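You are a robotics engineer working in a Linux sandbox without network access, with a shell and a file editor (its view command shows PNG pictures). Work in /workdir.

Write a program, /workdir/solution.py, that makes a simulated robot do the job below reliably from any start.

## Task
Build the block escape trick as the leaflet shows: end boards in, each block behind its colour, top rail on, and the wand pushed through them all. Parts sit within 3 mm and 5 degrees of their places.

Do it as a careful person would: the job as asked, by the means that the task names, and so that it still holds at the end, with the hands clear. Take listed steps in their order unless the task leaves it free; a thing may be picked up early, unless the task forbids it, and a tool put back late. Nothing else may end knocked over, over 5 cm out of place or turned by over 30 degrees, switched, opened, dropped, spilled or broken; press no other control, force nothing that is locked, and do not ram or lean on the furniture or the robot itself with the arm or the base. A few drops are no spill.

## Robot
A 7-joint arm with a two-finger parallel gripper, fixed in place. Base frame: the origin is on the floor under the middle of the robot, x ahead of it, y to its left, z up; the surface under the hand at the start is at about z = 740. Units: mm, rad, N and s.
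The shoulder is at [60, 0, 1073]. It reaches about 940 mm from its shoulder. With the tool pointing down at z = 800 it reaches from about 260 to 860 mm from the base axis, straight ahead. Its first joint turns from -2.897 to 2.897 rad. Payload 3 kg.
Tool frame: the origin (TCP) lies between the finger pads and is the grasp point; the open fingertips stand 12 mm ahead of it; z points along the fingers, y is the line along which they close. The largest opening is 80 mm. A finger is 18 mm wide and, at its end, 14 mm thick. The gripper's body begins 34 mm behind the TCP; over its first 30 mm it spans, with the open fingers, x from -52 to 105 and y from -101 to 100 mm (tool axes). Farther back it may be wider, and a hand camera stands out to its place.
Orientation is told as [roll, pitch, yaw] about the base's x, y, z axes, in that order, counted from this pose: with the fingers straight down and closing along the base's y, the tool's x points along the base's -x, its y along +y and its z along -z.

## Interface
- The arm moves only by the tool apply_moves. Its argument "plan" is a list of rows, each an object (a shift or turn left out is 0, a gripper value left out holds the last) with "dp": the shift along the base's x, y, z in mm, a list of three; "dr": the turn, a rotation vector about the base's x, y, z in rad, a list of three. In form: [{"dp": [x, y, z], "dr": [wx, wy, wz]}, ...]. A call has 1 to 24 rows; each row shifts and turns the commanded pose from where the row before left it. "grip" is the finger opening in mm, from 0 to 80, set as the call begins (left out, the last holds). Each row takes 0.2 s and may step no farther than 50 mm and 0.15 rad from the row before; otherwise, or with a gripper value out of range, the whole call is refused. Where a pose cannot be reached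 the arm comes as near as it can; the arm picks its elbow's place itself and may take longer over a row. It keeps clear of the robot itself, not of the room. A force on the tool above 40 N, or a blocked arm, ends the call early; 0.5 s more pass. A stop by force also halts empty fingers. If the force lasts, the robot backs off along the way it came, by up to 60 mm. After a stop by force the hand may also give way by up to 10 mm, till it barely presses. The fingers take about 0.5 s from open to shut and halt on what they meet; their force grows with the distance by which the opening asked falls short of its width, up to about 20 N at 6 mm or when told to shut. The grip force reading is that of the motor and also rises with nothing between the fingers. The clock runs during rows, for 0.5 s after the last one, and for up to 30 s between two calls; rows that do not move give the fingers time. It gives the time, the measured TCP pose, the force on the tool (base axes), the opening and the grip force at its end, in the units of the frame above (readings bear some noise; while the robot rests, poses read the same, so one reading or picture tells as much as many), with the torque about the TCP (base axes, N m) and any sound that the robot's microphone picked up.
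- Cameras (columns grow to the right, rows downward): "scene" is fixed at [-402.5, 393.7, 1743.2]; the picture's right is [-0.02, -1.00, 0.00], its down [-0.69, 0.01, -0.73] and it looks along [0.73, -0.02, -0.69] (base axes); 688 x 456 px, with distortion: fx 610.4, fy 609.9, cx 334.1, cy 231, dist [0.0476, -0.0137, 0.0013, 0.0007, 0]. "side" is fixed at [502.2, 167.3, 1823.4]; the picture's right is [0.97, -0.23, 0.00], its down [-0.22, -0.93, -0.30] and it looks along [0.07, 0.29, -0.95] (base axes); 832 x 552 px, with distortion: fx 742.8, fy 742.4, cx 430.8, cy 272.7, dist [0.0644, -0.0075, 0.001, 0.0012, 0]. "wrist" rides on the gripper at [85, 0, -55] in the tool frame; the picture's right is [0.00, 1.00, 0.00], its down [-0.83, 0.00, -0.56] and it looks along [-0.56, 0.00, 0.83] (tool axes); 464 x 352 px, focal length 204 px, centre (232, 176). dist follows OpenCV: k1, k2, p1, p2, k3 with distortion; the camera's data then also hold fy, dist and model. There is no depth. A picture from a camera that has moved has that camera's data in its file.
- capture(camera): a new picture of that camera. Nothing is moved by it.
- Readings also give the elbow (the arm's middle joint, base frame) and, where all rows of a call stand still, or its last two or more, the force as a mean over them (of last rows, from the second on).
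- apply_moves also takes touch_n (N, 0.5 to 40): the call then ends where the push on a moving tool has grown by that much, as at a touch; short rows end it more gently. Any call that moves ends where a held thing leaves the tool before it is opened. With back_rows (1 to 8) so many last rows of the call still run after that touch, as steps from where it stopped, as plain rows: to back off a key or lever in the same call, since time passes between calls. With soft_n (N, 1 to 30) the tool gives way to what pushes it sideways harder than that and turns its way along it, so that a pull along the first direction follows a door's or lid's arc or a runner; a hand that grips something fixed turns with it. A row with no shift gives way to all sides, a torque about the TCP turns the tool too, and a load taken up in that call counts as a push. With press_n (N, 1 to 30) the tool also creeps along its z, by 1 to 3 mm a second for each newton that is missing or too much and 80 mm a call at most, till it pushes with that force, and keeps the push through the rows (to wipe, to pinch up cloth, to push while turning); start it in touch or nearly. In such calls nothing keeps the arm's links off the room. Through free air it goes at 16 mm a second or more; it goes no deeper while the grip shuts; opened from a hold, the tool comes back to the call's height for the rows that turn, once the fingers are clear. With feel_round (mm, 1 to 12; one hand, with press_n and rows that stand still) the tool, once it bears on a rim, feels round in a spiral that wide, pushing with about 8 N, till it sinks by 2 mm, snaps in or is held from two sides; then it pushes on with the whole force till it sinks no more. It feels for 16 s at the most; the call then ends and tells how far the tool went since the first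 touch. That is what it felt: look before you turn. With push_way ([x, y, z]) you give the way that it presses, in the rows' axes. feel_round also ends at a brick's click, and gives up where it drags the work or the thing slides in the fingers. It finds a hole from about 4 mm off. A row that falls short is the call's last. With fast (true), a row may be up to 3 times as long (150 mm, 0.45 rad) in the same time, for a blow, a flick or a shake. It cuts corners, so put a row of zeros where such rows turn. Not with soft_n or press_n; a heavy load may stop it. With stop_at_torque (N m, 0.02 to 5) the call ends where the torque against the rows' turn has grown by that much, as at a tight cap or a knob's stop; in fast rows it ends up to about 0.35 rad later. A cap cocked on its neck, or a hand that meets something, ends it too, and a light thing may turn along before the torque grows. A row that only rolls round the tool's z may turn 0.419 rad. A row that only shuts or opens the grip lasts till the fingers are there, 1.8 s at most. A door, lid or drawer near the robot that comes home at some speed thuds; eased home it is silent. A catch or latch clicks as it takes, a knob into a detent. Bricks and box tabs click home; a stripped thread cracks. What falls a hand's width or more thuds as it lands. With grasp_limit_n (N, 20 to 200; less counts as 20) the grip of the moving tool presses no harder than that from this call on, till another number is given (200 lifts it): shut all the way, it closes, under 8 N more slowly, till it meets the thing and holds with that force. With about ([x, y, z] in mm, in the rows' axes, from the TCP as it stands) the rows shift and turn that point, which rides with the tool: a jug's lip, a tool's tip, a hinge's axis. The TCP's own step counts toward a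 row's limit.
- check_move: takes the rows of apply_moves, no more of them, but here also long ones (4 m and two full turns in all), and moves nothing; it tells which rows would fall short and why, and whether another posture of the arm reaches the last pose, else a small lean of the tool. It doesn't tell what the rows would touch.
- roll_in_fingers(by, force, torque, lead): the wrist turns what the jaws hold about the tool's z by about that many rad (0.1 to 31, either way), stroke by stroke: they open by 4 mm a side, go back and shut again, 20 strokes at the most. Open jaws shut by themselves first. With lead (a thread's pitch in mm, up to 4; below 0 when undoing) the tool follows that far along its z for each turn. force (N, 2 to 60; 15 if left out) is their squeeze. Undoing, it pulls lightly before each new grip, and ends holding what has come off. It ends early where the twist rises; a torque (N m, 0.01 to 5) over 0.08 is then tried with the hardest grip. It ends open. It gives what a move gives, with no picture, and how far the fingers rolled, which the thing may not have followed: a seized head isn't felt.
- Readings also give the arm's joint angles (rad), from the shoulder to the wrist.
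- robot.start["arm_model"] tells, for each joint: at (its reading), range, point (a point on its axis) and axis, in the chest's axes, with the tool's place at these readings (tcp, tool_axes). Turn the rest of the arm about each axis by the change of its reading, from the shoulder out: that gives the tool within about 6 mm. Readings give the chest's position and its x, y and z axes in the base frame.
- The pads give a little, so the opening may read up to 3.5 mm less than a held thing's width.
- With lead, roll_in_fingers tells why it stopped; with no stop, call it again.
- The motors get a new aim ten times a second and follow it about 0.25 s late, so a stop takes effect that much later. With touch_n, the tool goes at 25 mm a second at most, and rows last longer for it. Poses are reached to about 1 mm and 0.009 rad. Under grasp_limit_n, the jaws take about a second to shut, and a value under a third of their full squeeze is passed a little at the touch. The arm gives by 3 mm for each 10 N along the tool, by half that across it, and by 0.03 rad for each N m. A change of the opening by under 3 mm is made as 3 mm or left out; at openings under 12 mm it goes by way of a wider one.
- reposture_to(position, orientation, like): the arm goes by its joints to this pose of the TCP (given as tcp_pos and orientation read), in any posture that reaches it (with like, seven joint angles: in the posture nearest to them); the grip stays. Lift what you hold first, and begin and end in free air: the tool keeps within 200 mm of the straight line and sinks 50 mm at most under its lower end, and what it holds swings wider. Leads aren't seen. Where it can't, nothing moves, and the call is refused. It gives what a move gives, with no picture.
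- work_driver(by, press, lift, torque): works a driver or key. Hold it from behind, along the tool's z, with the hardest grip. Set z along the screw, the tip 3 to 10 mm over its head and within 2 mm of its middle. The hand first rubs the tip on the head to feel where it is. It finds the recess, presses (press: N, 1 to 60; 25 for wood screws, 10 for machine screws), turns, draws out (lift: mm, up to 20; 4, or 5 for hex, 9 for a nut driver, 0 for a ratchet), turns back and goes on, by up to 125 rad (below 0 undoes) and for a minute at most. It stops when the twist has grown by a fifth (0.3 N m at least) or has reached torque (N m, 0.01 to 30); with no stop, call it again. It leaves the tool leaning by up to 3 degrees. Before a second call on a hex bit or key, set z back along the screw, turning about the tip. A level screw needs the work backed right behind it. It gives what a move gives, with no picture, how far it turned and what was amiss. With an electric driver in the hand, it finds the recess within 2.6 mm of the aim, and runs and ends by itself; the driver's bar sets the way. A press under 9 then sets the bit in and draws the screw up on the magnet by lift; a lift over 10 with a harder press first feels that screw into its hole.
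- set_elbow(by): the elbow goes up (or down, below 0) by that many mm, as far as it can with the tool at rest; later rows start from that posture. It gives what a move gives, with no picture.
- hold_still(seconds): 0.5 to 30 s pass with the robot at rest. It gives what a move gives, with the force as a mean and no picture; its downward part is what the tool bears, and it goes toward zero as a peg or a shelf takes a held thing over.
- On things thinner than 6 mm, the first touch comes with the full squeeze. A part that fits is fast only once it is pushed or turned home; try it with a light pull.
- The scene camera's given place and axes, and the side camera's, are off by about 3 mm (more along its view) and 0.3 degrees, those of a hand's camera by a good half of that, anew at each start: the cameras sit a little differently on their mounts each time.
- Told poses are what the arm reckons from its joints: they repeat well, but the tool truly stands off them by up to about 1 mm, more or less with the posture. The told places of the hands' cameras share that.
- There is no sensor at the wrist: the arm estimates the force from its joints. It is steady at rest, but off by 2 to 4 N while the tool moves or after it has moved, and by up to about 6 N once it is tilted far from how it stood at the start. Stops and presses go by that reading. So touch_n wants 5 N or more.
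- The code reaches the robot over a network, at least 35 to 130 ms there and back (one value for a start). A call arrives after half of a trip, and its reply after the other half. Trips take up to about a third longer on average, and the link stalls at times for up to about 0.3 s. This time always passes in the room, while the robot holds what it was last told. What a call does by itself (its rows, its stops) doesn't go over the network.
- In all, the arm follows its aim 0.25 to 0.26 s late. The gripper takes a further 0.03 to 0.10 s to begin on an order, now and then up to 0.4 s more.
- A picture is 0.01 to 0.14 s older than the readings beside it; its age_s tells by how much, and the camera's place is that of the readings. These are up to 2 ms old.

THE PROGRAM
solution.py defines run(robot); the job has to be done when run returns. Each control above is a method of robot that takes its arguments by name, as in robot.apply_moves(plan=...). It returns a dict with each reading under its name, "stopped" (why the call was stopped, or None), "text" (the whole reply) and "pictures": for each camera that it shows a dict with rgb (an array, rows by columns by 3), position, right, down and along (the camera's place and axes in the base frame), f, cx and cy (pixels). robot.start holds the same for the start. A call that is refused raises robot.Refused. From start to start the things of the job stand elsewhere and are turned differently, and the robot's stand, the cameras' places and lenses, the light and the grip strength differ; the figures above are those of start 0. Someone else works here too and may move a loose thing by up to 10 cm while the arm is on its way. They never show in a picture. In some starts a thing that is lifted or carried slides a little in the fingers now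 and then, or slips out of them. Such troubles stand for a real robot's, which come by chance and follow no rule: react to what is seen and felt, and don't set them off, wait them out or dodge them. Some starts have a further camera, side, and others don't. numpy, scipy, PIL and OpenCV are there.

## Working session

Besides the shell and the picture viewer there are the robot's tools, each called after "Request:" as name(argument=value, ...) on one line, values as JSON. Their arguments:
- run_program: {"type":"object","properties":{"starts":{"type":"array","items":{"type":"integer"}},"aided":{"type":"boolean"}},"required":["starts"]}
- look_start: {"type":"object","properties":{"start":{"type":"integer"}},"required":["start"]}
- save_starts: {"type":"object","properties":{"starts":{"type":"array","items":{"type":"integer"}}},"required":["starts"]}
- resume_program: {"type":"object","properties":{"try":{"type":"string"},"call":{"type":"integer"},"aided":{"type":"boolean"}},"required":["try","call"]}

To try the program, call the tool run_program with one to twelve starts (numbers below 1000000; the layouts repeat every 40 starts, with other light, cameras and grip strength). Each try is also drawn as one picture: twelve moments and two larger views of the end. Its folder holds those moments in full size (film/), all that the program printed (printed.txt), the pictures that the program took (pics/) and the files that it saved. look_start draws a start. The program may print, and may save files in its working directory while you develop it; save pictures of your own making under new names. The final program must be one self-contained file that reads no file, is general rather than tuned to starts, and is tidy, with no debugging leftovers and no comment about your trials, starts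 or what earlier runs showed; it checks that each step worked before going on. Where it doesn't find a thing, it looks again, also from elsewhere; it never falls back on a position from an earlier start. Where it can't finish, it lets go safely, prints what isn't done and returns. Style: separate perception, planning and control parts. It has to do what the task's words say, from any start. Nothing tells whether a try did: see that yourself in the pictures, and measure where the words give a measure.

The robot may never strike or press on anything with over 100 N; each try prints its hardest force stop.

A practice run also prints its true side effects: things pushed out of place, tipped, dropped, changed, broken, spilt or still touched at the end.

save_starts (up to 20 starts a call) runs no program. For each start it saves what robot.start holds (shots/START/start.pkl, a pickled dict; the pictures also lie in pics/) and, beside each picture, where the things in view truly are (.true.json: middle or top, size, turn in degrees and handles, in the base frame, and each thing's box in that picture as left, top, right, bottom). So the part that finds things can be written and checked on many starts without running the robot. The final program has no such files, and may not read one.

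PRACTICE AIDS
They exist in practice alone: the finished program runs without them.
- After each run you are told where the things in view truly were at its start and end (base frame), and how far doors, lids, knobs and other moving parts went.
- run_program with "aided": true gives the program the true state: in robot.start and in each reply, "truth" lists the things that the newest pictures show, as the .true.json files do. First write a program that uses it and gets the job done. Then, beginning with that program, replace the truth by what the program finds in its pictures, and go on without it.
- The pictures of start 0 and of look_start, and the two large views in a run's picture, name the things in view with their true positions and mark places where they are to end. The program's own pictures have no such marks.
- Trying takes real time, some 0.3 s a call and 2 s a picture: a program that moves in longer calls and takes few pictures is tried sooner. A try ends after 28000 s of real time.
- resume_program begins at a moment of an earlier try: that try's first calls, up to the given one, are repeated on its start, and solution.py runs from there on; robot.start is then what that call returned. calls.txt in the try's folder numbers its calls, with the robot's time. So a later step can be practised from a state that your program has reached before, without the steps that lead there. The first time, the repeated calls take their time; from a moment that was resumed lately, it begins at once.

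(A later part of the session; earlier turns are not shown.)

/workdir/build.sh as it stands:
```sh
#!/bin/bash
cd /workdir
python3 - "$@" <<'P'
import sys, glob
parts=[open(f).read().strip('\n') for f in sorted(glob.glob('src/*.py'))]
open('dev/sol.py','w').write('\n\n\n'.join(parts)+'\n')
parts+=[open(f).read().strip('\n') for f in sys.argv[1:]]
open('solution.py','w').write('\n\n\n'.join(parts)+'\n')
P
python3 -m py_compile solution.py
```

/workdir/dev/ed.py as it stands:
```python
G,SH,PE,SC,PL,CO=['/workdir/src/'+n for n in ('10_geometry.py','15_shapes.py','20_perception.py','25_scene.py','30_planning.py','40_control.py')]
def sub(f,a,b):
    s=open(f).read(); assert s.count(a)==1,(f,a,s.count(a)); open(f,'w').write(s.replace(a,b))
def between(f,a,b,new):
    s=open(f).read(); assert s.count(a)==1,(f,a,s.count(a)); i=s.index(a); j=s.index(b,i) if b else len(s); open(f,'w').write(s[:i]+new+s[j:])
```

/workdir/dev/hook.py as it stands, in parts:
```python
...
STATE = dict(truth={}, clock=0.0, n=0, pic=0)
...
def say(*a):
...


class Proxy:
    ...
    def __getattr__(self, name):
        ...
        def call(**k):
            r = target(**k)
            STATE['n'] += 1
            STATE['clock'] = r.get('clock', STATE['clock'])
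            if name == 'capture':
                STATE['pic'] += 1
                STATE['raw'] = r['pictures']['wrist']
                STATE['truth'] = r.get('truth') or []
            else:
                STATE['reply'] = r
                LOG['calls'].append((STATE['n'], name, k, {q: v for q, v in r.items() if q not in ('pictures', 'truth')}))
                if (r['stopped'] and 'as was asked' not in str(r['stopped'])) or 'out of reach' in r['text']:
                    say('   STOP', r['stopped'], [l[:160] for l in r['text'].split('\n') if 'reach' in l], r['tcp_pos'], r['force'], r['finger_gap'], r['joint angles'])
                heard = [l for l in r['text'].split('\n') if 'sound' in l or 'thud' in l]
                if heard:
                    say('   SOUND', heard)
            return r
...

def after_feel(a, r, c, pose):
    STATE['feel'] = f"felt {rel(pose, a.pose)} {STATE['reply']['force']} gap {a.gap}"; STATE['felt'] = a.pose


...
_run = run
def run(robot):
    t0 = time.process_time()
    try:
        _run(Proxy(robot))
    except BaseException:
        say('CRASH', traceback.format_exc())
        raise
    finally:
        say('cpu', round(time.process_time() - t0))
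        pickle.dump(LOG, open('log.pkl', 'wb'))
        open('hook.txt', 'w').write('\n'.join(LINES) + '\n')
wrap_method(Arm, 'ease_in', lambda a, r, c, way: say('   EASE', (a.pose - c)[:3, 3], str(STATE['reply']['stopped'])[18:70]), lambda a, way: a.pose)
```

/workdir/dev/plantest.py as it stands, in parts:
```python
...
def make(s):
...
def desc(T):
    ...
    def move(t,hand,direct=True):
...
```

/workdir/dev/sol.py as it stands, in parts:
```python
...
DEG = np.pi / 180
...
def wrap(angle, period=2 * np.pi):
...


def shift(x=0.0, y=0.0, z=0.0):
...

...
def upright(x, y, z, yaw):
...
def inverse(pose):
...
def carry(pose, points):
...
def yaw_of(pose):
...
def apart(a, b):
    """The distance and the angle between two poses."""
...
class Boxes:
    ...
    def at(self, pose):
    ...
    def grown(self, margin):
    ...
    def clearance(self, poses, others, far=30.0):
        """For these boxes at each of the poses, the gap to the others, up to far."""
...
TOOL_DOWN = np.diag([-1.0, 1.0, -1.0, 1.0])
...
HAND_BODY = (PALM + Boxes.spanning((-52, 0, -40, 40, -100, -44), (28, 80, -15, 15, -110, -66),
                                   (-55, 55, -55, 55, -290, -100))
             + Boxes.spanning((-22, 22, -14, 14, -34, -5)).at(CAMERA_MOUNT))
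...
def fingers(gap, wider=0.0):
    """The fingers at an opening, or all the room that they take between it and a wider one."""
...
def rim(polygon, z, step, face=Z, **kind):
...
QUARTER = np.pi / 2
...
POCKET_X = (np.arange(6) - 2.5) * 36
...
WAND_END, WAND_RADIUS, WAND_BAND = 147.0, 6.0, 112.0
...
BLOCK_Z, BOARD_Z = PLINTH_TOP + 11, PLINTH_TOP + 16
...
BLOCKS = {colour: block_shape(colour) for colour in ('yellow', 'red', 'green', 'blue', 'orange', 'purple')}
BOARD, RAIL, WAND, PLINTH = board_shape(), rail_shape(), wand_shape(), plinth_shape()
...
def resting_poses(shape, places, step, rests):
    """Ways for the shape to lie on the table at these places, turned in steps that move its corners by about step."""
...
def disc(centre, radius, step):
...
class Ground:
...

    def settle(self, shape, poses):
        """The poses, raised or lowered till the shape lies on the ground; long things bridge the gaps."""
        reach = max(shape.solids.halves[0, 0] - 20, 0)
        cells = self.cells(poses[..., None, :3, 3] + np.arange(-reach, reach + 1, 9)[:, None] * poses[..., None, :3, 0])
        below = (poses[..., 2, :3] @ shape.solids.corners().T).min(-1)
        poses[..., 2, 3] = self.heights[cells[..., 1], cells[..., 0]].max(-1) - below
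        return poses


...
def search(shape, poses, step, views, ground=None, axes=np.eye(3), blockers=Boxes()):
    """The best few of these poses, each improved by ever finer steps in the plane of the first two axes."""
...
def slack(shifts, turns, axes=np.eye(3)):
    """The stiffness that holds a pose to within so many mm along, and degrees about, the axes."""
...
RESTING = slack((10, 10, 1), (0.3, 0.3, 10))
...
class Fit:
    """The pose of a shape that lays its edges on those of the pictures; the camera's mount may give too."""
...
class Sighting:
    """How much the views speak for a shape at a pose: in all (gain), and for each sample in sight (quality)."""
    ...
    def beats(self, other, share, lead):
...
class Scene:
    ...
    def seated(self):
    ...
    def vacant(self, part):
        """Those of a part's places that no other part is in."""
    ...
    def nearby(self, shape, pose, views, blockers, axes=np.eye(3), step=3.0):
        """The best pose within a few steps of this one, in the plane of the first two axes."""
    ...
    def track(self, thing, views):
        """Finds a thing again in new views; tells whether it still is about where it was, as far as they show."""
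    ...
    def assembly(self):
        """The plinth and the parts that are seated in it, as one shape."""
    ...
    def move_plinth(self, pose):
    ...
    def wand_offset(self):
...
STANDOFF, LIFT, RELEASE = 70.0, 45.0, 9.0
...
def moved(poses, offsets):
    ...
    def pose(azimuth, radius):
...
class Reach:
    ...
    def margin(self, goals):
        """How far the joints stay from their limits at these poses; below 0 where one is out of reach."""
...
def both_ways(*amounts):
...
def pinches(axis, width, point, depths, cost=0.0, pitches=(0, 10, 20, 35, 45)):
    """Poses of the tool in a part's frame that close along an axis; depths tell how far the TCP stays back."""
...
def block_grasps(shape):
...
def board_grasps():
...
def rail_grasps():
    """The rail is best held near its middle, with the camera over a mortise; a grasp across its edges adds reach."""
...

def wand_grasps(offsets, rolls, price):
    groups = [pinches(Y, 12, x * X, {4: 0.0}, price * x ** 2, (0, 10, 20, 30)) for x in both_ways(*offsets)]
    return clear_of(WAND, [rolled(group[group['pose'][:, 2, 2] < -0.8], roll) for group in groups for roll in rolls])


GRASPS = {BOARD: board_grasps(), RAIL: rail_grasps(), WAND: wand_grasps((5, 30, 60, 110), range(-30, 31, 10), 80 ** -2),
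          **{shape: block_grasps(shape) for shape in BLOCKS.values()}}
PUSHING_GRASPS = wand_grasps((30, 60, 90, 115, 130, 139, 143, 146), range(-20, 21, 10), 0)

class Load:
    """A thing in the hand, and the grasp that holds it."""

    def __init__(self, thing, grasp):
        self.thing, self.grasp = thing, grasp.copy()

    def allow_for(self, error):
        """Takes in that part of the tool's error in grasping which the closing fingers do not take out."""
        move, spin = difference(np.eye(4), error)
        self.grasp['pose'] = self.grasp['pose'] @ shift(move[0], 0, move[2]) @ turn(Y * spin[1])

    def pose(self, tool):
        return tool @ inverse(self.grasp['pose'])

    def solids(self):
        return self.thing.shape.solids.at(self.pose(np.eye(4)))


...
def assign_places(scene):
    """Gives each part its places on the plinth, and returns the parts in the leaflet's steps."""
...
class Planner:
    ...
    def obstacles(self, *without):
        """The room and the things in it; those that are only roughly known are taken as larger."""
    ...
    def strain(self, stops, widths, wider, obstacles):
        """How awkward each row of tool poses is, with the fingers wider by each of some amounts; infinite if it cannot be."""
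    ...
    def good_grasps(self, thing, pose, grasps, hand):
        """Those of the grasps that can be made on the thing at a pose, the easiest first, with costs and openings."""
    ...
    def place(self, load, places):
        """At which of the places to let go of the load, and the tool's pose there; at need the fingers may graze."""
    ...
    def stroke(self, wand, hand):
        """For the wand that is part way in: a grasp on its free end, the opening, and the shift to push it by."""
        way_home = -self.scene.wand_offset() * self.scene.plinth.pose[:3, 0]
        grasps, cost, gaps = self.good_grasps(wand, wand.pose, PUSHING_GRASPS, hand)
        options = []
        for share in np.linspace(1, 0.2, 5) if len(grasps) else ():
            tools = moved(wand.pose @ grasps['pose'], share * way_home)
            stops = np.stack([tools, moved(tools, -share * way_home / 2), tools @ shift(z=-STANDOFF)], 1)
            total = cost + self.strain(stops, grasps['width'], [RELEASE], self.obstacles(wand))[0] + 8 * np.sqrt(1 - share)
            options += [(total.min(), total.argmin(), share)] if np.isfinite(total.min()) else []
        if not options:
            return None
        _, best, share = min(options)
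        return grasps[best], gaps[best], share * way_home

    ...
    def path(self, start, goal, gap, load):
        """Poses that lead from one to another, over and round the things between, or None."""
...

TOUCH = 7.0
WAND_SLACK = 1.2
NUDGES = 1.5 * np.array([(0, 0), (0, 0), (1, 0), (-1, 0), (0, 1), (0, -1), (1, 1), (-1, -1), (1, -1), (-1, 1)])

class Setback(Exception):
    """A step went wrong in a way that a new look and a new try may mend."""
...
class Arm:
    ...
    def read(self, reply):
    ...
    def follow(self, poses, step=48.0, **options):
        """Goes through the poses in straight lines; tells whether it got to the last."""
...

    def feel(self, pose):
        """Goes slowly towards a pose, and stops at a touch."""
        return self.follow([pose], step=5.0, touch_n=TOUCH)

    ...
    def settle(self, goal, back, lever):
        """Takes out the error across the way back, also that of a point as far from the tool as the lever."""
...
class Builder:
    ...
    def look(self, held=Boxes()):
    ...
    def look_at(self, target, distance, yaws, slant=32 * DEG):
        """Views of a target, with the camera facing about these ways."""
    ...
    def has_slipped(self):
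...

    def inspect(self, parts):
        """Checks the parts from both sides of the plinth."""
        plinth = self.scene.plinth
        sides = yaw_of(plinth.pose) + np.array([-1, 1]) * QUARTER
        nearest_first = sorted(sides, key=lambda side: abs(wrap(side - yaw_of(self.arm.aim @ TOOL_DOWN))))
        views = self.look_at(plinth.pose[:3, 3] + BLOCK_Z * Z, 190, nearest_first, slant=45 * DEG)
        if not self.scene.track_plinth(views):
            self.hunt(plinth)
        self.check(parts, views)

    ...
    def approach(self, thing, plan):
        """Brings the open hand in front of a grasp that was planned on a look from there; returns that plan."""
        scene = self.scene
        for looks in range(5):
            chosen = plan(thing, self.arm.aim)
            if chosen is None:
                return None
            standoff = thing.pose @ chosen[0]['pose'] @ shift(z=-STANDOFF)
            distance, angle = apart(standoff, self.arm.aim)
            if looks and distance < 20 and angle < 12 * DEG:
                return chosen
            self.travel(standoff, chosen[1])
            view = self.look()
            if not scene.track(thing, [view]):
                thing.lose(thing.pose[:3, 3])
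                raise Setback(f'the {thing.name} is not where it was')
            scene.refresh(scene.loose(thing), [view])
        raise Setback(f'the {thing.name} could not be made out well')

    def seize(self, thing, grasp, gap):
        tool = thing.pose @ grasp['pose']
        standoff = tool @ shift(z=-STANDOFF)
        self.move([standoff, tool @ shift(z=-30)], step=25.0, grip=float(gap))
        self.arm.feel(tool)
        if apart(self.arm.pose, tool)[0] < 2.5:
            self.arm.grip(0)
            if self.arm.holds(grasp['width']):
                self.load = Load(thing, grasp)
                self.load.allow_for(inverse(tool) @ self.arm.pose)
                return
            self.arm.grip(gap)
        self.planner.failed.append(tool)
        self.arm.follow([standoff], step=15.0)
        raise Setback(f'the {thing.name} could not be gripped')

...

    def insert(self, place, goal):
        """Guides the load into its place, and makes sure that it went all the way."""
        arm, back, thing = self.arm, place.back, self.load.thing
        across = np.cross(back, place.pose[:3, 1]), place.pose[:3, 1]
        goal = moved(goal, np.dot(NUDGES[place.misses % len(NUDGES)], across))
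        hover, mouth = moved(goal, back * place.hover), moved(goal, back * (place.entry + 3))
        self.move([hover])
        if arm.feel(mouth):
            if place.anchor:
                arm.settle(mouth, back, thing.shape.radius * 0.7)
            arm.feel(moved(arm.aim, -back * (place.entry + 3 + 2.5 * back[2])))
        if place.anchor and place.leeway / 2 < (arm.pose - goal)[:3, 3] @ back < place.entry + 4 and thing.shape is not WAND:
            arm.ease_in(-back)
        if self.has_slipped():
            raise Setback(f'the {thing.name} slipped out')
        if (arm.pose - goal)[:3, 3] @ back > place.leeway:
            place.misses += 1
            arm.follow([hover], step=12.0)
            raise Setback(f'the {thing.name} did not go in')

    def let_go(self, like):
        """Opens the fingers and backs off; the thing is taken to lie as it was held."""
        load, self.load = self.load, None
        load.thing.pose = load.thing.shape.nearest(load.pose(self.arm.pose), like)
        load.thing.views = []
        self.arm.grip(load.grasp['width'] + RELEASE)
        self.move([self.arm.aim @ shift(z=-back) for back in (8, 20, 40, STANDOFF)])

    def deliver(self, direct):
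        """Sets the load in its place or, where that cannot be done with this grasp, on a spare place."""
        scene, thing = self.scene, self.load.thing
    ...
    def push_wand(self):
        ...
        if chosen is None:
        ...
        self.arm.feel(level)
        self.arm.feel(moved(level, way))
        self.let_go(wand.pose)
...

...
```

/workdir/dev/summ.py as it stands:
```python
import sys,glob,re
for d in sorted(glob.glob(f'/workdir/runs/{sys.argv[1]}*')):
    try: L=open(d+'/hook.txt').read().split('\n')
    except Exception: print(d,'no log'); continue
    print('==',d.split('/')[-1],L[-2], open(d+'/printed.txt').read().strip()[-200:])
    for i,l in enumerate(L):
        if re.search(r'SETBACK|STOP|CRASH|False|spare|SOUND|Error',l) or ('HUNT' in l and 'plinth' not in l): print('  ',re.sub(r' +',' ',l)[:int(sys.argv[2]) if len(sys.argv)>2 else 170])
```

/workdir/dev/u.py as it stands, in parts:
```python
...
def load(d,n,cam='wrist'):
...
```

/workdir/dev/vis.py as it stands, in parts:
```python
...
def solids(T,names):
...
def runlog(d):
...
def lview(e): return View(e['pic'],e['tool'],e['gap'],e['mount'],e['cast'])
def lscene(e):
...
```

```bash
cd /workdir; cat dev/pics.py; python3 dev/pics.py 014_start22 1.3 3 55o 57o 60o 61o 62o 63o; sed -n '/SEIZE yellow/,/SEIZE green/p' runs/014_start14/hook.txt | cut -c1-210 | grep -v STOP
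```

```text
from vis import *
L=runlog(sys.argv[1]); k=float(sys.argv[2]); cols=int(sys.argv[3]); ims=[]
for n in sys.argv[4:]:
    o=n.endswith('o'); n=int(n.rstrip('o')); e=L[n]; v=lview(e); im=image(v,1.0,k)
    if o:
        sc=lscene(e)
        for t in sc.furniture+sc.parts:
            if t.pose is not None and carry(inverse(v.pose),t.pose[:3,3])[2]>20: overlay(v,t.shape,t.pose,im,k,blockers=sc.blockers(t))
    cv2.putText(im,str(n),(4,18),0,0.6,(255,255,255),2); ims.append(im)
sheet(ims,cols)
[112s c59 p17] SEIZE yellow block w32 gap46 at [0. 0. 6.] r619 tw70 p-0 ro-0 read 31.8 off [ 0.4  0.  -0.1] [ 0. -0.  0.]
[118s c63 p18]   held yellow block True [-0.2  0.3 -1.8] [15.   0.8 -0.2] q39/0.47 err [-1.   0.2 -1.9] 0.6
[118s c63 p18]   plinth True [ 0.6 -0.2 -0.9] [ 0.  -0.   0.1] q0.41 err [-0.7 -0.4 -0.3] 0.1
[125s c66 p19]   held yellow block True [ 0.3 -0.2  0.1] [-0.2 -0.2  0.1] q42/0.50 err [-0.7 -1.  -1.6] 0.3 tilt15
[125s c66 p19]   plinth True [ 0.1 -0.4  0.2] [-0. -0. -0.] q0.46 err [-0.6 -0.8 -0.1] 0.1
[136s c72 p19]    EASE [0.6 2.1 0.2] it sank and bears again, or is held from two sides; 
[137s c73 p19] SETBACK in insert : the yellow block did not go in felt [ 1.9 -1.2 -4.1] [0.1 0.1 0. ] [0.3, 0.4, 2.2] gap 31.8
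[140s c76 p20]   held yellow block True [-0.2  0.2  0.2] [-0.1 -0.1  0. ] q43/0.51 err [-0.7 -1.1 -1.5] 0.1 tilt15
[140s c76 p20]   plinth True [-0.   0.   0.2] [-0.  -0.  -0.1] q0.46 err [-0.6 -0.7  0.1] 0.1
[151s c81 p20]    EASE [-3.8 -1.7  0.1] it sank and bears again, or is held from two sides; 
[151s c81 p20] INSERT r493 tw-75 p15 ro-0 mouth [-0.6 -0.7 -0.7] [-0.  -0.1 -0. ] -> [ 0.4  0.4 -0.3] [-0.  -0.1 -0. ] n1 end [-3.4 -0.7  1.8] [-0.4 -0.4 -0.2] touch [1.3, 1.8, 0.7]
[154s c84 p21]   plinth True [ 0.  0. -0.] [-0.  0.  0.] q0.24 err [2.4 1.3 0.1] 0.1
[154s c84 p21]   track yellow block True [-3.3 -0.6  2.2] [ 8.6  0.  -1. ] q58/0.58 err [-0.8 -1.2  0.2] 0.1 tilt10 SEAT [-3.3 -0.6  2.2] [ 8.6  0.  -1. ]
[158s c86 p22]   track yellow block True [0.  0.2 0.4] [ 0.1 -0.  -0.2] q66/0.58 err [-0.8 -1.   0.7] -0.1 tilt10 
[162s c89 p22] SEIZE yellow block w32 gap46 at [-0.  0.  9.] r491 tw14 p-0 ro8 read 31.4 off [-1.3  0.  -0.3] [ 0. -0.  0.]
[166s c93 p23]   held yellow block True [0.7 0.  0. ] [ 0.1 -0.1 -0. ] q48/0.49 err [-0.6 -1.  -0.7] 0.3
[166s c93 p23]   plinth False [ 0.  0. -0.] [-0.  0.  0.] q0.20 err [2.4 1.3 0.1] 0.1
[166s c93 p23] HUNT plinth
[172s c97 p25] locate plinth True [560.8 -83.4 754.6] q291/0.49 err [-0.2 -0.4 -0.4] 0.3
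[175s c99 p26]   held yellow block True [-0.2  0.4 -0.1] [ 0. -0. -0.] q49/0.51 err [-0.9 -0.9 -0.6] 0.6
[175s c99 p26]   plinth True [-0.2  0.   0.3] [ 0.  0. -0.] q0.55 err [-0.4 -0.4 -0.1] 0.2
[188s c104 p26]    EASE [-5.6 -0.2 -4.1] it sank and bears again, or is held from two sides; 
[188s c104 p26] INSERT r491 tw15 p0 ro-0 mouth [-1.6 -0.9 -0.2] [ 0.1 -0.  -0.3] -> [-0.4 -0.5 -0.5] [ 0.1 -0.   0.2] n1 end [-4.8 -0.1 -0.2] [-0.  -0.5  0.1] touch [-0.4, -0.2, 0.7]
[191s c107 p27]   plinth True [-0. -0.  0.] [-0.  0. -0.] q0.27 err [ 3.6 -0.4 -0.1] 0.2
[191s c107 p27]   track yellow block True [-4.5 -0.5  0.3] [ 0.   0.  -0.3] q63/0.57 err [-0.7 -0.9  0.1] -0.1 SEAT [-4.5 -0.5  0.3] [ 0.   0.  -0.3]
[192s c109 p28]   track yellow block True [-0.1 -0.1  0.2] [0.  0.  0.1] q66/0.60 err [-0.8 -1.   0.4] -0.1 
[197s c112 p28] SEIZE yellow block w32 gap46 at [-0.  0.  6.] r486 tw15 p-0 ro0 read 31.4 off [-0.   0.   0.5] [ 0.  -0.1  0. ]
[200s c116 p29]   held yellow block True [-0.1  0.1 -0.6] [ 0.3  0.6 -0.1] q41/0.42 err [-0.2 -0.5 -0.6] 0.3
[200s c116 p29]   plinth False [-0. -0.  0.] [-0.  0. -0.] q0.13 err [ 3.6 -0.4 -0.1] 0.2
[200s c116 p29] HUNT plinth
[206s c120 p31] locate plinth True [556.5 -83.8 754.5] q295/0.50 err [-0.5 -0.8 -0.5] 0.2
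[209s c122 p32]   held yellow block True [-0.2  0.1  0.1] [ 0.1  0.2 -0.1] q47/0.48 err [-0.2 -0.6 -0.2] 0.2
[209s c122 p32]   plinth True [ 0.2 -0.3  0.3] [ 0.   0.  -0.1] q0.54 err [-0.3 -1.1 -0.2] 0.2
[214s c125 p32] INSERT r487 tw15 p-1 ro-0 mouth [ 0.4 -0.1  0.8] [ 0.2 -0.1  0. ] -> [ 0.4 -0.1  0.8] [ 0.2 -0.1  0. ] n0 end [-0.1  0.3  0. ] [-0.1 -0.1 -0. ] touch [0.3, 0.4, 1.1]
[216s c128 p33]   plinth True [ 0.3 -0.1 -0. ] [ 0. -0. -0.] q0.56 err [ 0.  -1.1 -0.2] 0.2
[216s c128 p33]   track yellow block True [-0.2  0.4  0.5] [ 0.  -0.  -0.3] q67/0.60 err [-0.2 -0.4  0.3] -0.1 SEAT [-0.2  0.4  0.5] [ 0.  -0.  -0.3]
[220s c130 p34]   track red block True [0.1 0.  0.1] [-0.1  0.2  0.2] q57/0.47 err [-0.5 -0.8  0.1] 0.8 
[225s c133 p34] SEIZE red block w32 gap46 at [-0.  0.  6.] r512 tw80 p0 ro0 read 31.4 off [ 0.4  0.  -0.2] [ 0.  -0.1  0. ]
[231s c137 p35]   held red block True [-0.1 -0.1  0.3] [-0.  -0.2 -0. ] q47/0.48 err [-1.  -0.4  0.6] 0.4
[231s c137 p35]   plinth True [-0.9  0.2  0.3] [-0.  0.  0.] q0.47 err [-0.9 -1.   0.1] 0.2
[236s c140 p35] INSERT r451 tw17 p0 ro0 mouth [-0.3 -0.5  0.1] [ 0.  -0.1 -0.3] -> [-0.3 -0.5  0.1] [ 0.  -0.1 -0.3] n0 end [-0.2 -0.3  0.1] [-0.  -0.1  0.2] touch [-0.3, 0.8, 0.4]
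[238s c143 p36]   plinth True [ 0.3 -0.  -0. ] [-0. -0. -0.] q0.52 err [-0.6 -1.   0.1] 0.2
[238s c143 p36]   track red block True [-0.5 -0.3  0.1] [ 0.   0.  -0.6] q61/0.54 err [-0.7 -0.2  0.2] -0.4 SEAT [-0.5 -0.3  0.1] [ 0.   0.  -0.6]
[242s c145 p37]   track green block True [-0.1  0.1 -0.1] [ 0.1  0.2 -0.2] q50/0.41 err [-0.6 -1.   0.1] 0.3 
[246s c148 p37] SEIZE green block w32 gap46 at [ 0.  0. -6.] r593 tw64 p0 ro-0 read 31.4 off [-0.   0.  -0.3] [0.  0.1 0. ]
```

View /workdir/v/m.png

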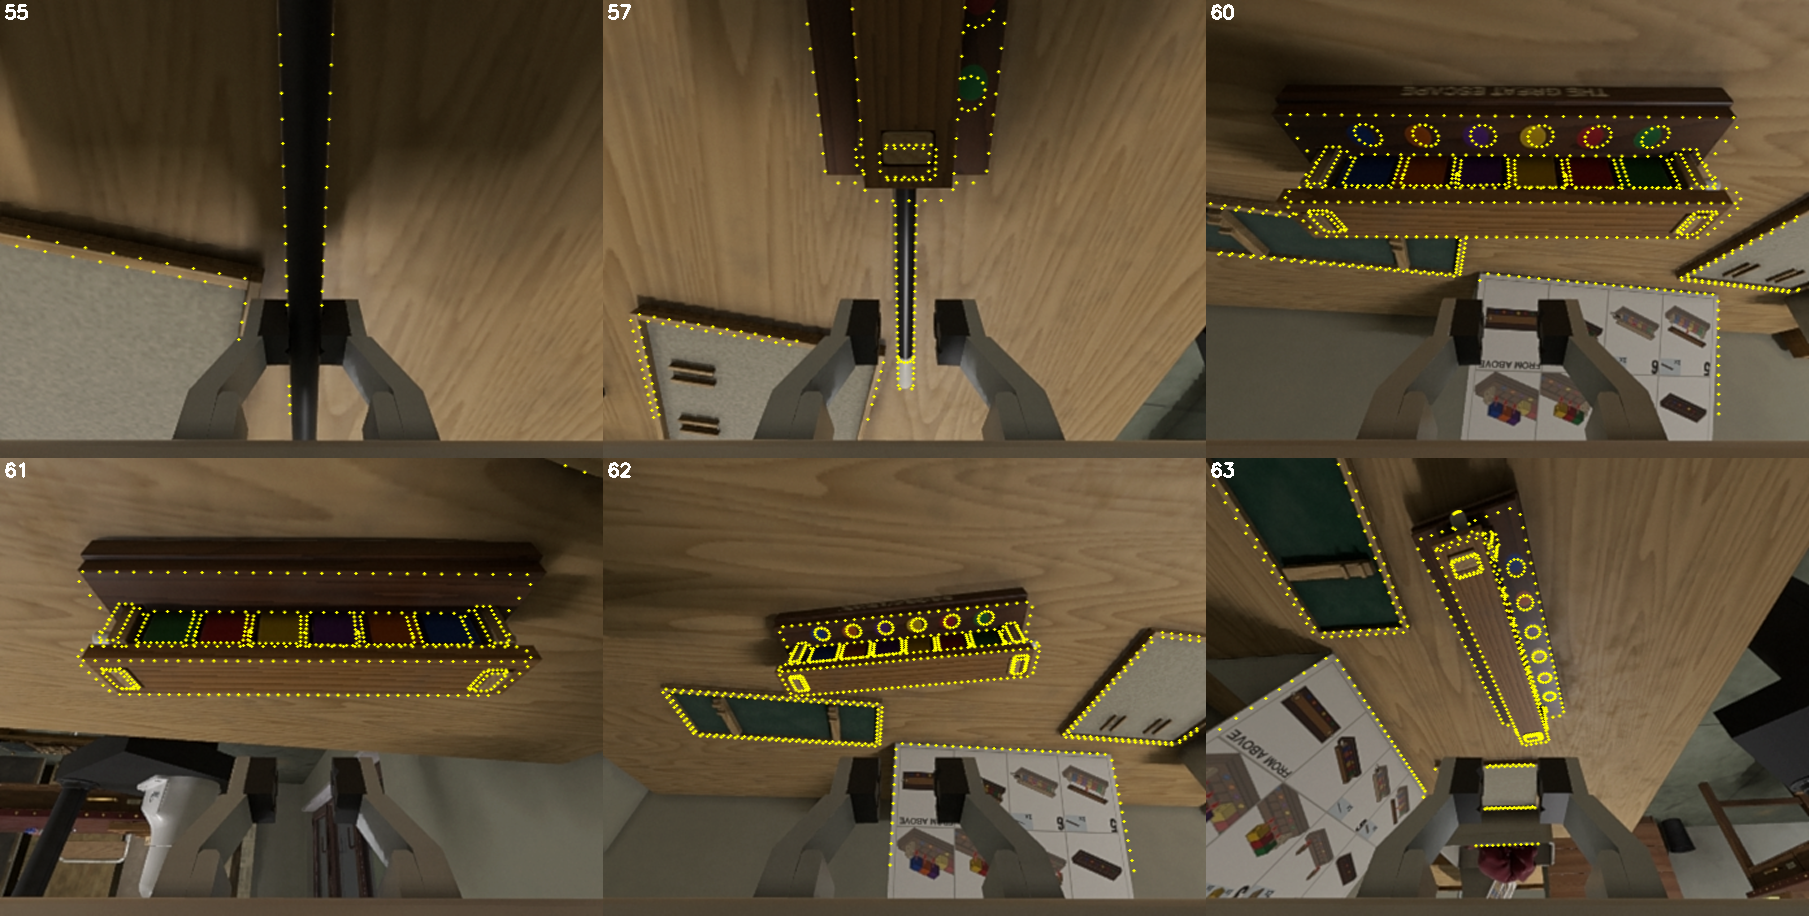

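```bash
cd /workdir/dev; cat > t19.py <<'E'
from plantest import *
Lg=runlog('014_start14'); e=Lg[66]; sc=lscene(e); _,pl,_=make(14); pl.scene=sc
w=sc.wand; print(inverse(sc.plinth.pose)@w.pose); print(inverse(sc.plinth.pose)@sc.rail.pose)
g,c,gap=pl.good_grasps(w,w.pose,PUSHING_GRASPS,e['tool']); way=-sc.wand_offset()*sc.plinth.pose[:3,0]; ob=pl.obstacles(w)
print(len(g))
for k in range(len(g)):
    t=moved(w.pose@g['pose'][k],way); t0=w.pose@g['pose'][k]
    print(g['pose'][k,:3,3].round(),desc(t),c[k].round(1),fingers(12,9).clearance(t,ob),HAND_BODY.clearance(t,ob),pl.reach.margin(np.array([t,t@shift(z=-70)])))
E
python3 t19.py | head -50
```

```text
[[ 1.    0.    0.   -7.36]
 [ 0.    1.    0.   -0.  ]
 [-0.   -0.    1.   24.5 ]
 [ 0.    0.    0.    1.  ]]
[[ 1.    0.02 -0.    2.05]
 [-0.02  1.   -0.    0.08]
 [ 0.    0.    1.   51.32]
 [ 0.    0.    0.    1.  ]]
29
[-147.   -1.    4.] r354 tw18 p-10 ro10 1.4 [-1.7] [8.12] [0.11 0.11]
[-147.   -1.    4.] r354 tw17 p-9 ro20 2.5 [-4.25] [6.87] [0.29 0.2 ]
[-146.   -1.    4.] r354 tw20 p-0 ro10 2.5 [-2.63] [3.55] [0.18 0.2 ]
[-147.   -1.    4.] r353 tw16 p-20 ro11 2.9 [-0.94] [12.07] [0.17 0.1 ]
[-147.    1.    4.] r353 tw23 p-9 ro-20 3.0 [-4.25] [5.38] [0.15 0.1 ]
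[-146.    1.    4.] r354 tw20 p-0 ro-10 3.0 [-2.63] [3.53] [0.07 0.11]
[-147.   -1.    4.] r353 tw13 p-19 ro21 3.2 [-4.58] [10.81] [0.28 0.14]
[-146.    1.    4.] r354 tw200 p0 ro10 3.3 [-2.63] [3.53] [0.07 0.11]
[-146.   -1.    4.] r355 tw20 p-0 ro20 3.3 [-3.] [3.48] [0.31 0.29]
[-147.    1.    4.] r353 tw203 p9 ro20 3.3 [-4.25] [5.38] [0.15 0.1 ]
[-148.   -1.    3.] r352 tw14 p-30 ro12 3.5 [-0.39] [16.79] [0.28 0.1 ]
[-147.    1.    4.] r352 tw207 p19 ro21 3.7 [-4.58] [9.5] [0.19 0.09]
[-143.   -1.    4.] r357 tw20 p-0 ro10 3.8 [-2.63] [3.55] [0.18 0.21]
[-146.    1.    4.] r354 tw20 p-0 ro-20 4.2 [-3.] [2.31] [0.22 0.14]
[-143.    1.    4.] r357 tw20 p-0 ro-10 4.2 [-2.63] [3.53] [0.07 0.12]
[-145.   -1.    3.] r355 tw14 p-30 ro12 4.3 [-1.88] [15.29] [0.29 0.11]
[-147.    1.    4.] r352 tw27 p-19 ro-21 4.4 [-4.58] [9.5] [0.04 0.09]
[-146.    1.    4.] r354 tw200 p0 ro20 4.5 [-3.] [2.31] [0.23 0.14]
[-144.   -1.    4.] r357 tw18 p-10 ro10 4.5 [-2.21] [7.6] [0.12 0.12]
[-143.    1.    4.] r357 tw200 p0 ro10 4.5 [-2.63] [3.53] [0.08 0.12]
[-143.   -1.    4.] r357 tw20 p-0 ro20 4.5 [-6.] [3.48] [0.32 0.3 ]
[-148.   -1.    3.] r353 tw9 p-28 ro23 4.5 [-3.79] [15.63] [0.26 0.11]
[-144.   -1.    4.] r356 tw16 p-20 ro11 5.0 [-1.95] [11.04] [0.17 0.11]
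[-143.    1.    4.] r357 tw20 p-0 ro-20 5.4 [-6.] [2.31] [0.23 0.15]
[-144.   -1.    4.] r357 tw17 p-9 ro20 5.6 [-5.94] [6.35] [0.29 0.21]
[-143.    1.    4.] r357 tw200 p0 ro20 5.7 [-6.] [2.31] [0.23 0.15]
[-144.    1.    4.] r356 tw23 p-9 ro-20 6.1 [-5.95] [4.86] [0.15 0.11]
[-144.    1.    4.] r356 tw203 p9 ro20 6.4 [-5.95] [4.86] [0.15 0.11]
[-141.   -1.    3.] r359 tw14 p-30 ro12 7.4 [-3.85] [13.29] [0.3  0.12]
```

```bash
cd /workdir; cat > /tmp/e1.py <<'E'
import sys; sys.path.insert(0,'/workdir/dev')
from ed import *
between(SC,'    def sight_assembly(','    def move_plinth','''    def over_assembly(self, whole, pose):
        """What may hide the assembly at a pose: other things, and its own members."""
        return self.blockers(self.plinth, *self.seated()) + whole.solids.at(pose).grown(-0.6)

    def sight_assembly(self, whole, pose, views):
        return Sighting(whole, pose, views, self.over_assembly(whole, pose))

    def locate_assembly(self, views, centre, radius):
        whole, blockers = self.assembly(), self.blockers(self.plinth, *self.seated())
        poses = resting_poses(whole, disc(centre, radius, whole.step), 1.4 * whole.step, whole.rests)
        fits = (Fit(whole, pose, views, RESTING, blockers) for pose in [self.plinth.pose, *search(whole, poses, whole.step, views)[:2]])
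        best = max((self.sight_assembly(whole, fit.pose, views) for fit in fits), key=lambda sighting: sighting.gain)
        if best.quality < whole.least or best.gain < 20:
            return False
        self.move_plinth(best.pose)
        return True

    def track_plinth(self, views):
        """Fits the plinth anew, for it may be nudged and the arm errs in each posture; tells whether it may be there."""
        whole, pose = self.assembly(), self.plinth.pose
        fit = Fit(PLINTH, pose, views, slack((1, 1, 0.7), (0.1, 0.1, 0.15)), self.blockers(self.plinth))
        best = self.sight_assembly(whole, fit.pose if fit.match > 0.45 and apart(fit.pose, pose)[0] < 2.5 else pose, views)
        if best.sight > 30 and best.quality < 0.45:
            near = self.nearby(whole, pose, views, self.over_assembly(whole, pose), step=2.5)
            fit = Fit(whole, near, views, slack((2, 2, 0.7), (0.1, 0.1, 0.5)), self.blockers(self.plinth, *self.seated()))
            nudged = self.sight_assembly(whole, fit.pose, views)
            best = nudged if nudged.quality > 0.27 and nudged.beats(best, 0.25, 6) else best
        self.move_plinth(best.pose)
        return best.sight < 40 or best.quality > 0.2

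''')
E
python3 /tmp/e1.py; ./build.sh dev/hook.py; cd dev; cat >> vis.py <<'E'
def lscene2(e):
    sc=lscene(e); sc.dot_colours=lambda:['green','red','yellow','purple','orange','blue']; assign_places(sc)
    for t,(n,p,s) in zip(sc.furniture+sc.parts,e['poses']):
        if s: t.seat=min(sc.vacant(t),key=lambda pl:apart(pl.pose,t.pose)[0])
    return sc
def terr(e,name,P):
    ts=[t for t in e['truth'] if t['name']==name]
    if not ts: return np.full(4,np.nan)
    t=min(ts,key=lambda t:np.linalg.norm(P[:3,3]-t['centre'])); return np.array([*(P[:3,3]-t['centre']),wrap(yaw_of(P)-t['yaw']*DEG,np.pi)/DEG])
E
cat > t20.py <<'E'
from vis import *
import time
for run in ('014_start14','014_start22','014_start23','014_start45'):
    L=runlog(run); n_ok=0; t0=time.time()
    for n in sorted(L):
        if n<12: continue
        e=L[n]; sc=lscene2(e); v=lview(e); P=sc.plinth.pose.copy(); s0=sc.sight_assembly(sc.assembly(),P,[v])
        r=sc.track_plinth([v]); s1=sc.sight_assembly(sc.assembly(),sc.plinth.pose,[v])
        e0,e1=terr(e,'weighted plinth',P),terr(e,'weighted plinth',sc.plinth.pose)
        if not r or np.linalg.norm(e0[:2])>1.8 or np.linalg.norm(e1[:2])>1.8 or apart(P,sc.plinth.pose)[0]>1.5: print(run,n,r,'s%.0f q%.2f->%.2f'%(s0.sight,s0.quality,s1.quality),e0.round(1),e1.round(1))
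    print(time.time()-t0)
E
python3 t20.py
```

```text
014_start14 21 True s212 q0.24->0.50 [2.4 1.3 0.1 0.1] [-0.5 -0.8 -0.2  0.3]
014_start14 22 True s191 q0.34->0.56 [2.4 1.3 0.1 0.1] [-0.1 -0.4 -0.5  0.3]
014_start14 23 True s111 q0.20->0.54 [2.4 1.3 0.1 0.1] [-0.3 -0.5 -0.1  0.4]
014_start14 24 True s219 q0.41->0.41 [2.4 1.3 0.1 0.1] [2.4 1.3 0.1 0.1]
014_start14 25 True s209 q0.17->0.34 [2.4 1.3 0.1 0.1] [-0.2 -0.9 -0.1  0.2]
014_start14 27 True s208 q0.27->0.53 [ 3.6 -0.4 -0.1  0.2] [-0.2 -0.9 -0.4  0.3]
014_start14 28 True s200 q0.29->0.57 [ 3.6 -0.4 -0.1  0.2] [-0.2 -1.2 -0.3  0.2]
014_start14 29 True s106 q0.13->0.53 [ 3.6 -0.4 -0.1  0.2] [-0.6 -0.8 -0.2  0.4]
014_start14 30 True s219 q0.33->0.49 [ 3.6 -0.4 -0.1  0.2] [-0.7 -0.5 -0.1  0.3]
014_start14 31 True s209 q0.12->0.35 [ 3.6 -0.4 -0.1  0.2] [-0.5 -1.3 -0.2  0.2]
014_start14 39 True s156 q0.16->0.49 [4.3 0.1 0.3 0.2] [-0.  -0.7 -0.3  0. ]
014_start14 40 True s4 q0.09->0.09 [4.3 0.1 0.3 0.2] [4.3 0.1 0.3 0.2]
014_start14 41 True s58 q0.11->0.63 [4.3 0.1 0.3 0.2] [-0.4 -0.9 -0.2  0.1]
014_start14 42 True s170 q0.13->0.42 [4.3 0.1 0.3 0.2] [-0.8 -0.   0.1  0.1]
014_start14 43 True s164 q0.02->0.29 [4.3 0.1 0.3 0.2] [-0.8 -1.5  0.3  0.4]
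014_start14 48 True s109 q0.30->0.54 [ 1.9 -0.8  0.3 -0. ] [-0.3 -0.5  0.  -0. ]
014_start14 51 True s104 q0.40->0.52 [ 0.8 -1.5 -0.1  0. ] [-0.9 -1.1  0.1  0. ]
014_start14 56 True s103 q0.35->0.38 [-0.2 -2.6  0.   1.1] [-0.5 -0.8 -0.2  0.7]
6.317646503448486
014_start22 56 True s0 q0.00->0.00 [-3.5  3.1 -0.  -0.6] [-3.5  3.1 -0.  -0.6]
014_start22 57 True s52 q-0.11->0.57 [-3.5  3.1 -0.  -0.6] [-0.  -0.7  0.4 -1. ]
014_start22 58 True s5 q-0.09->-0.09 [-3.3  2.1  0.  -0.6] [-3.3  2.1  0.  -0.6]
014_start22 59 True s7 q0.26->0.26 [-3.3  2.1  0.  -0.6] [-3.3  2.1  0.  -0.6]
014_start22 60 True s155 q0.09->0.54 [-3.3  2.1  0.  -0.6] [ 0.8 -0.2 -0.  -0.5]
014_start22 61 True s63 q0.23->0.42 [-3.3  2.1  0.  -0.6] [-0.5 -3.6  0.8  0.2]
014_start22 62 True s164 q0.13->0.52 [-3.3  2.1  0.  -0.6] [ 0.9 -0.4 -0.4 -0.6]
014_start22 63 True s148 q-0.04->0.43 [-3.3  2.1  0.  -0.6] [ 0.8 -0.5 -0.1 -0.6]
4.590533971786499
014_start23 39 False s46 q0.18->0.19 [-0.2  0.8 -0.3  0.1] [-0.4  0.8  0.   0.2]
014_start23 51 True s74 q0.22->0.30 [ 1.1  0.6 -0.2  0.1] [-0.2  1.3  0.1  0.1]
3.1222028732299805
3.5091450214385986
```

```bash
cd /workdir; cat > /tmp/e1.py <<'E'
import sys; sys.path.insert(0,'/workdir/dev')
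from ed import *
between(CO,"    def feel(self","    def settle(self",'''    def feel(self, pose, step=5.0):
        """Goes slowly towards a pose, and stops at a touch."""
        return self.follow([pose], step=step, touch_n=TOUCH)

    def feel_round(self, way):
        """Presses lightly that way, and feels round for an opening where the load bears on a rim."""
        self.call(self.robot.apply_moves, plan=[{'dp': [0, 0, 0]}] * 2, press_n=6, feel_round=2, push_way=way.tolist())
        self.aim = self.pose

''')
between(CO,"    def insert(self","    def let_go",'''    def insert(self, place, goal):
        """Guides the load into its place, and makes sure that it went all the way."""
        arm, back, thing = self.arm, place.back, self.load.thing
        across = np.cross(back, place.pose[:3, 1]), place.pose[:3, 1]
        goal = moved(goal, np.dot(NUDGES[place.misses % len(NUDGES)], across))
        hover, mouth = moved(goal, back * place.hover), moved(goal, back * (place.entry + 3))

        def short():
            return (arm.pose - goal)[:3, 3] @ back

        def push():
            arm.feel(moved(arm.aim, -back * (short() + 2.5 * back[2])), step=GENTLY)

        self.move([hover])
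        if arm.feel(mouth):
            if place.anchor:
                arm.settle(mouth, back, thing.shape.radius * 0.7)
            push()
        if place.anchor and thing.shape is not WAND:
            for remedy in (push, push, lambda: arm.feel_round(-back)):
                if place.leeway * 0.7 < short() < place.entry + 4 and not self.has_slipped():
                    remedy()
        if self.has_slipped():
            raise Setback(f'the {thing.name} slipped out')
        if short() > place.leeway:
            place.misses += 1
            arm.follow([hover], step=12.0)
            raise Setback(f'the {thing.name} did not go in')

''')
sub(CO,"TOUCH = 7.0\nWAND_SLACK = 1.2\n","TOUCH, GENTLY = 7.0, 2.5\nWAND_SLACK = 1.4\n")
sub(CO,"self.arm.feel(moved(level, way))","self.arm.feel(moved(level, way), step=GENTLY)")
sub(CO,"if apart(self.arm.pose, tool)[0] < 2.5:","if apart(self.arm.pose, tool)[0] < 3.0:")
sub(CO,'''            view = self.look()
            if not scene.track(thing, [view]):''','''            view = self.look()
            if thing.seat:
                scene.track_plinth([view])
            if not scene.track(thing, [view]):''')
between(CO,"    def inspect(self","        if not self.scene.track_plinth(views)",'''    def inspect(self, parts):
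        """Checks the parts from both sides of the plinth; with the wand in, from beyond its ends."""
        plinth, views = self.scene.plinth, []
        out, skew = (WAND_END, 35 * DEG) if self.scene.wand.seat else (0, 0)
        sides = [(way, yaw_of(plinth.pose) + way * QUARTER + skew) for way in (-1, 1)]
        for way, yaw in sorted(sides, key=lambda side: abs(wrap(side[1] - yaw_of(self.arm.aim @ TOOL_DOWN)))):
            views += self.look_at(carry(plinth.pose, (way * out, 0, BLOCK_Z)), 190 - out / 3, [yaw], slant=45 * DEG)
''')
sub(PL,"def wand_grasps(offsets, rolls, price):","def wand_grasps(offsets, rolls, depths, price):")
sub(PL,"pinches(Y, 12, x * X, {4: 0.0}, price","pinches(Y, 12, x * X, depths, price")
between(PL,"GRASPS = {BOARD","class Load",'''GRASPS = {BOARD: board_grasps(), RAIL: rail_grasps(), **{shape: block_grasps(shape) for shape in BLOCKS.values()},
          WAND: wand_grasps((5, 30, 60, 110), both_ways(0, 10, 20, 30), {4: 0.0}, 80 ** -2)}
PUSHING_GRASPS = wand_grasps((30, 60, 90, 115, 130, 139, 143, 146), both_ways(0, 5, 10, 20), {4: 0.0, 7.5: 0.6}, 0)


''')
sub(PL,'''            total = cost + self.strain(stops, grasps['width'], [RELEASE], self.obstacles(wand))[0] + 8 * np.sqrt(1 - share)
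''','''            total = cost + self.strain(stops, grasps['width'], [RELEASE], self.obstacles(wand))[0]
            total += np.sqrt(1 - share) * (8 + 30 / np.linalg.norm(share * way_home))
''')
E
python3 /tmp/e1.py; sed -i "s/wrap_method(Arm, 'ease_in'/wrap_method(Arm, 'feel_round'/; s/def after_feel(a, r, c, pose):/def after_feel(a, r, c, pose, step=5):\n    if step<5 and not r: say('     touch', rel(pose, a.pose), STATE['reply']['force'])/; s/'as was asked' not in str(r\['stopped'\]))/'as was asked' not in str(r['stopped']) and 'it sank' not in str(r['stopped']))/" dev/hook.py; ./build.sh dev/hook.py; cd dev; python3 plantest.py 14 28 35 | grep -E "^[0-9]|rail|wand|None|NO"
```

```text
14
  top rail       w38 gap52 at[-0.  0.  6.] pick r786 tw-60 p-0 ro0 place r510 tw14 p-0 ro0 0 paths 15 16 t=0.5
  wand           w12 gap26 at[5. 1. 4.] pick r746 tw-58 p-0 ro-10 place r341 tw22 p-0 ro30 -183 paths 15 20 t=0.8
     wand stroke gap26 at[-30.  -1.   4.] r309 tw24 p-0 ro10 to -146 path 3
     wand stroke gap26 at[-115.   -1.    4.] r265 tw28 p-0 ro20 to -59 path 5
     wand stroke gap26 at[-146.   -1.    7.] r316 tw23 p-0 ro5 to 0 path 3
28
  top rail       w38 gap52 at[50.  0.  6.] pick r723 tw109 p0 ro0 place r555 tw190 p0 ro0 0 paths 15 19 t=0.5
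  wand           w12 gap26 at[-5.  1.  4.] pick r659 tw106 p0 ro10 place r334 tw18 p0 ro30 -183 paths 18 20 t=0.7
     wand stroke gap26 at[-30.  -1.   4.] r301 tw19 p-0 ro10 to -146 path 3
     wand stroke gap26 at[-60.  -1.   4.] r307 tw19 p-0 ro10 to -117 path 1
     wand stroke gap26 at[-130.   -1.    4.] r269 tw22 p-0 ro20 to -47 path 5
     wand stroke gap26 at[-146.   -1.    7.] r320 tw18 p-0 ro5 to 0 path 3
35
  top rail       w38 gap52 at[-50.   0.   6.] pick r722 tw-67 p-0 ro0 place r413 tw-24 p-0 ro0 0 paths 15 16 t=0.6
  wand           w12 gap26 at[5. 1. 4.] pick r702 tw-62 p-0 ro-10 place r301 tw-34 p-0 ro-30 183 paths 16 32 t=0.6
     wand stroke gap26 at[30. -1.  4.] r273 tw-38 p0 ro-20 to 146 path 2
     wand stroke gap26 at[90. -1.  4.] r255 tw-41 p0 ro-20 to 88 path 2
     wand stroke gap26 at[139.  -3.   7.] r263 tw-40 p0 ro-20 to 18 path 2
     wand stroke gap26 at[146.  -1.   7.] r313 tw-32 p0 ro-5 to 0 path 3
```

```bash
cd /workdir; python3 - <<'E'
s=open('dev/hook.py').read()
s=s.replace("""        _run(Proxy(robot))
""","""        _run(Proxy(robot))
        verdict(robot)
""")
s+='''

def verdict(robot):
    T = robot.capture(camera='scene').get('truth') or []
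    T += [t for t in STATE['truth'] if not any(t['name'] == u['name'] and np.linalg.norm(np.subtract(t['centre'], u['centre'])) < 5 for u in T)]
    P = [t for t in T if t['name'] == 'weighted plinth']
    if not P:
        return
    P = upright(*P[0]['centre'], P[0]['yaw'] * DEG)
    goal = {c + ' block': (x, 0, 26) for c, x in zip(['green', 'red', 'yellow', 'purple', 'orange', 'blue'], POCKET_X)}
    goal.update({'top rail': (0, 0, 52), 'black wand': (0, 0, 25), 'end board': (117.5, 0, 31)})
    out = []
    for t in T:
        if t['name'] in goal:
            p = carry(inverse(P), t['centre'])
            d = p - np.array(goal[t['name']]) * ((np.sign(p[0]), 1, 1) if 'board' in t['name'] else 1)
            a = abs(wrap(t['yaw'] * DEG - yaw_of(P), np.pi)) / DEG
            out.append((np.linalg.norm(d), a, t['name'], d))
    w = [o for o in out if 'wand' in o[2]]
    say('VERDICT n', len(out), 'worst %.1f %s' % max((o[0], o[2]) for o in out), 'yaw %.0f' % max(o[1] for o in out), 'wand', w and w[0][3])
'''
open('dev/hook.py','w').write(s)
s=open('dev/summ.py').read()
s=s.replace("SOUND|Error'","SOUND|Error|VERDICT|EASE|HUNT'").replace(" or ('HUNT' in l and 'plinth' not in l)","")
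open('dev/summ.py','w').write(s)
E
./build.sh dev/hook.py
```

```text
(no output)
```

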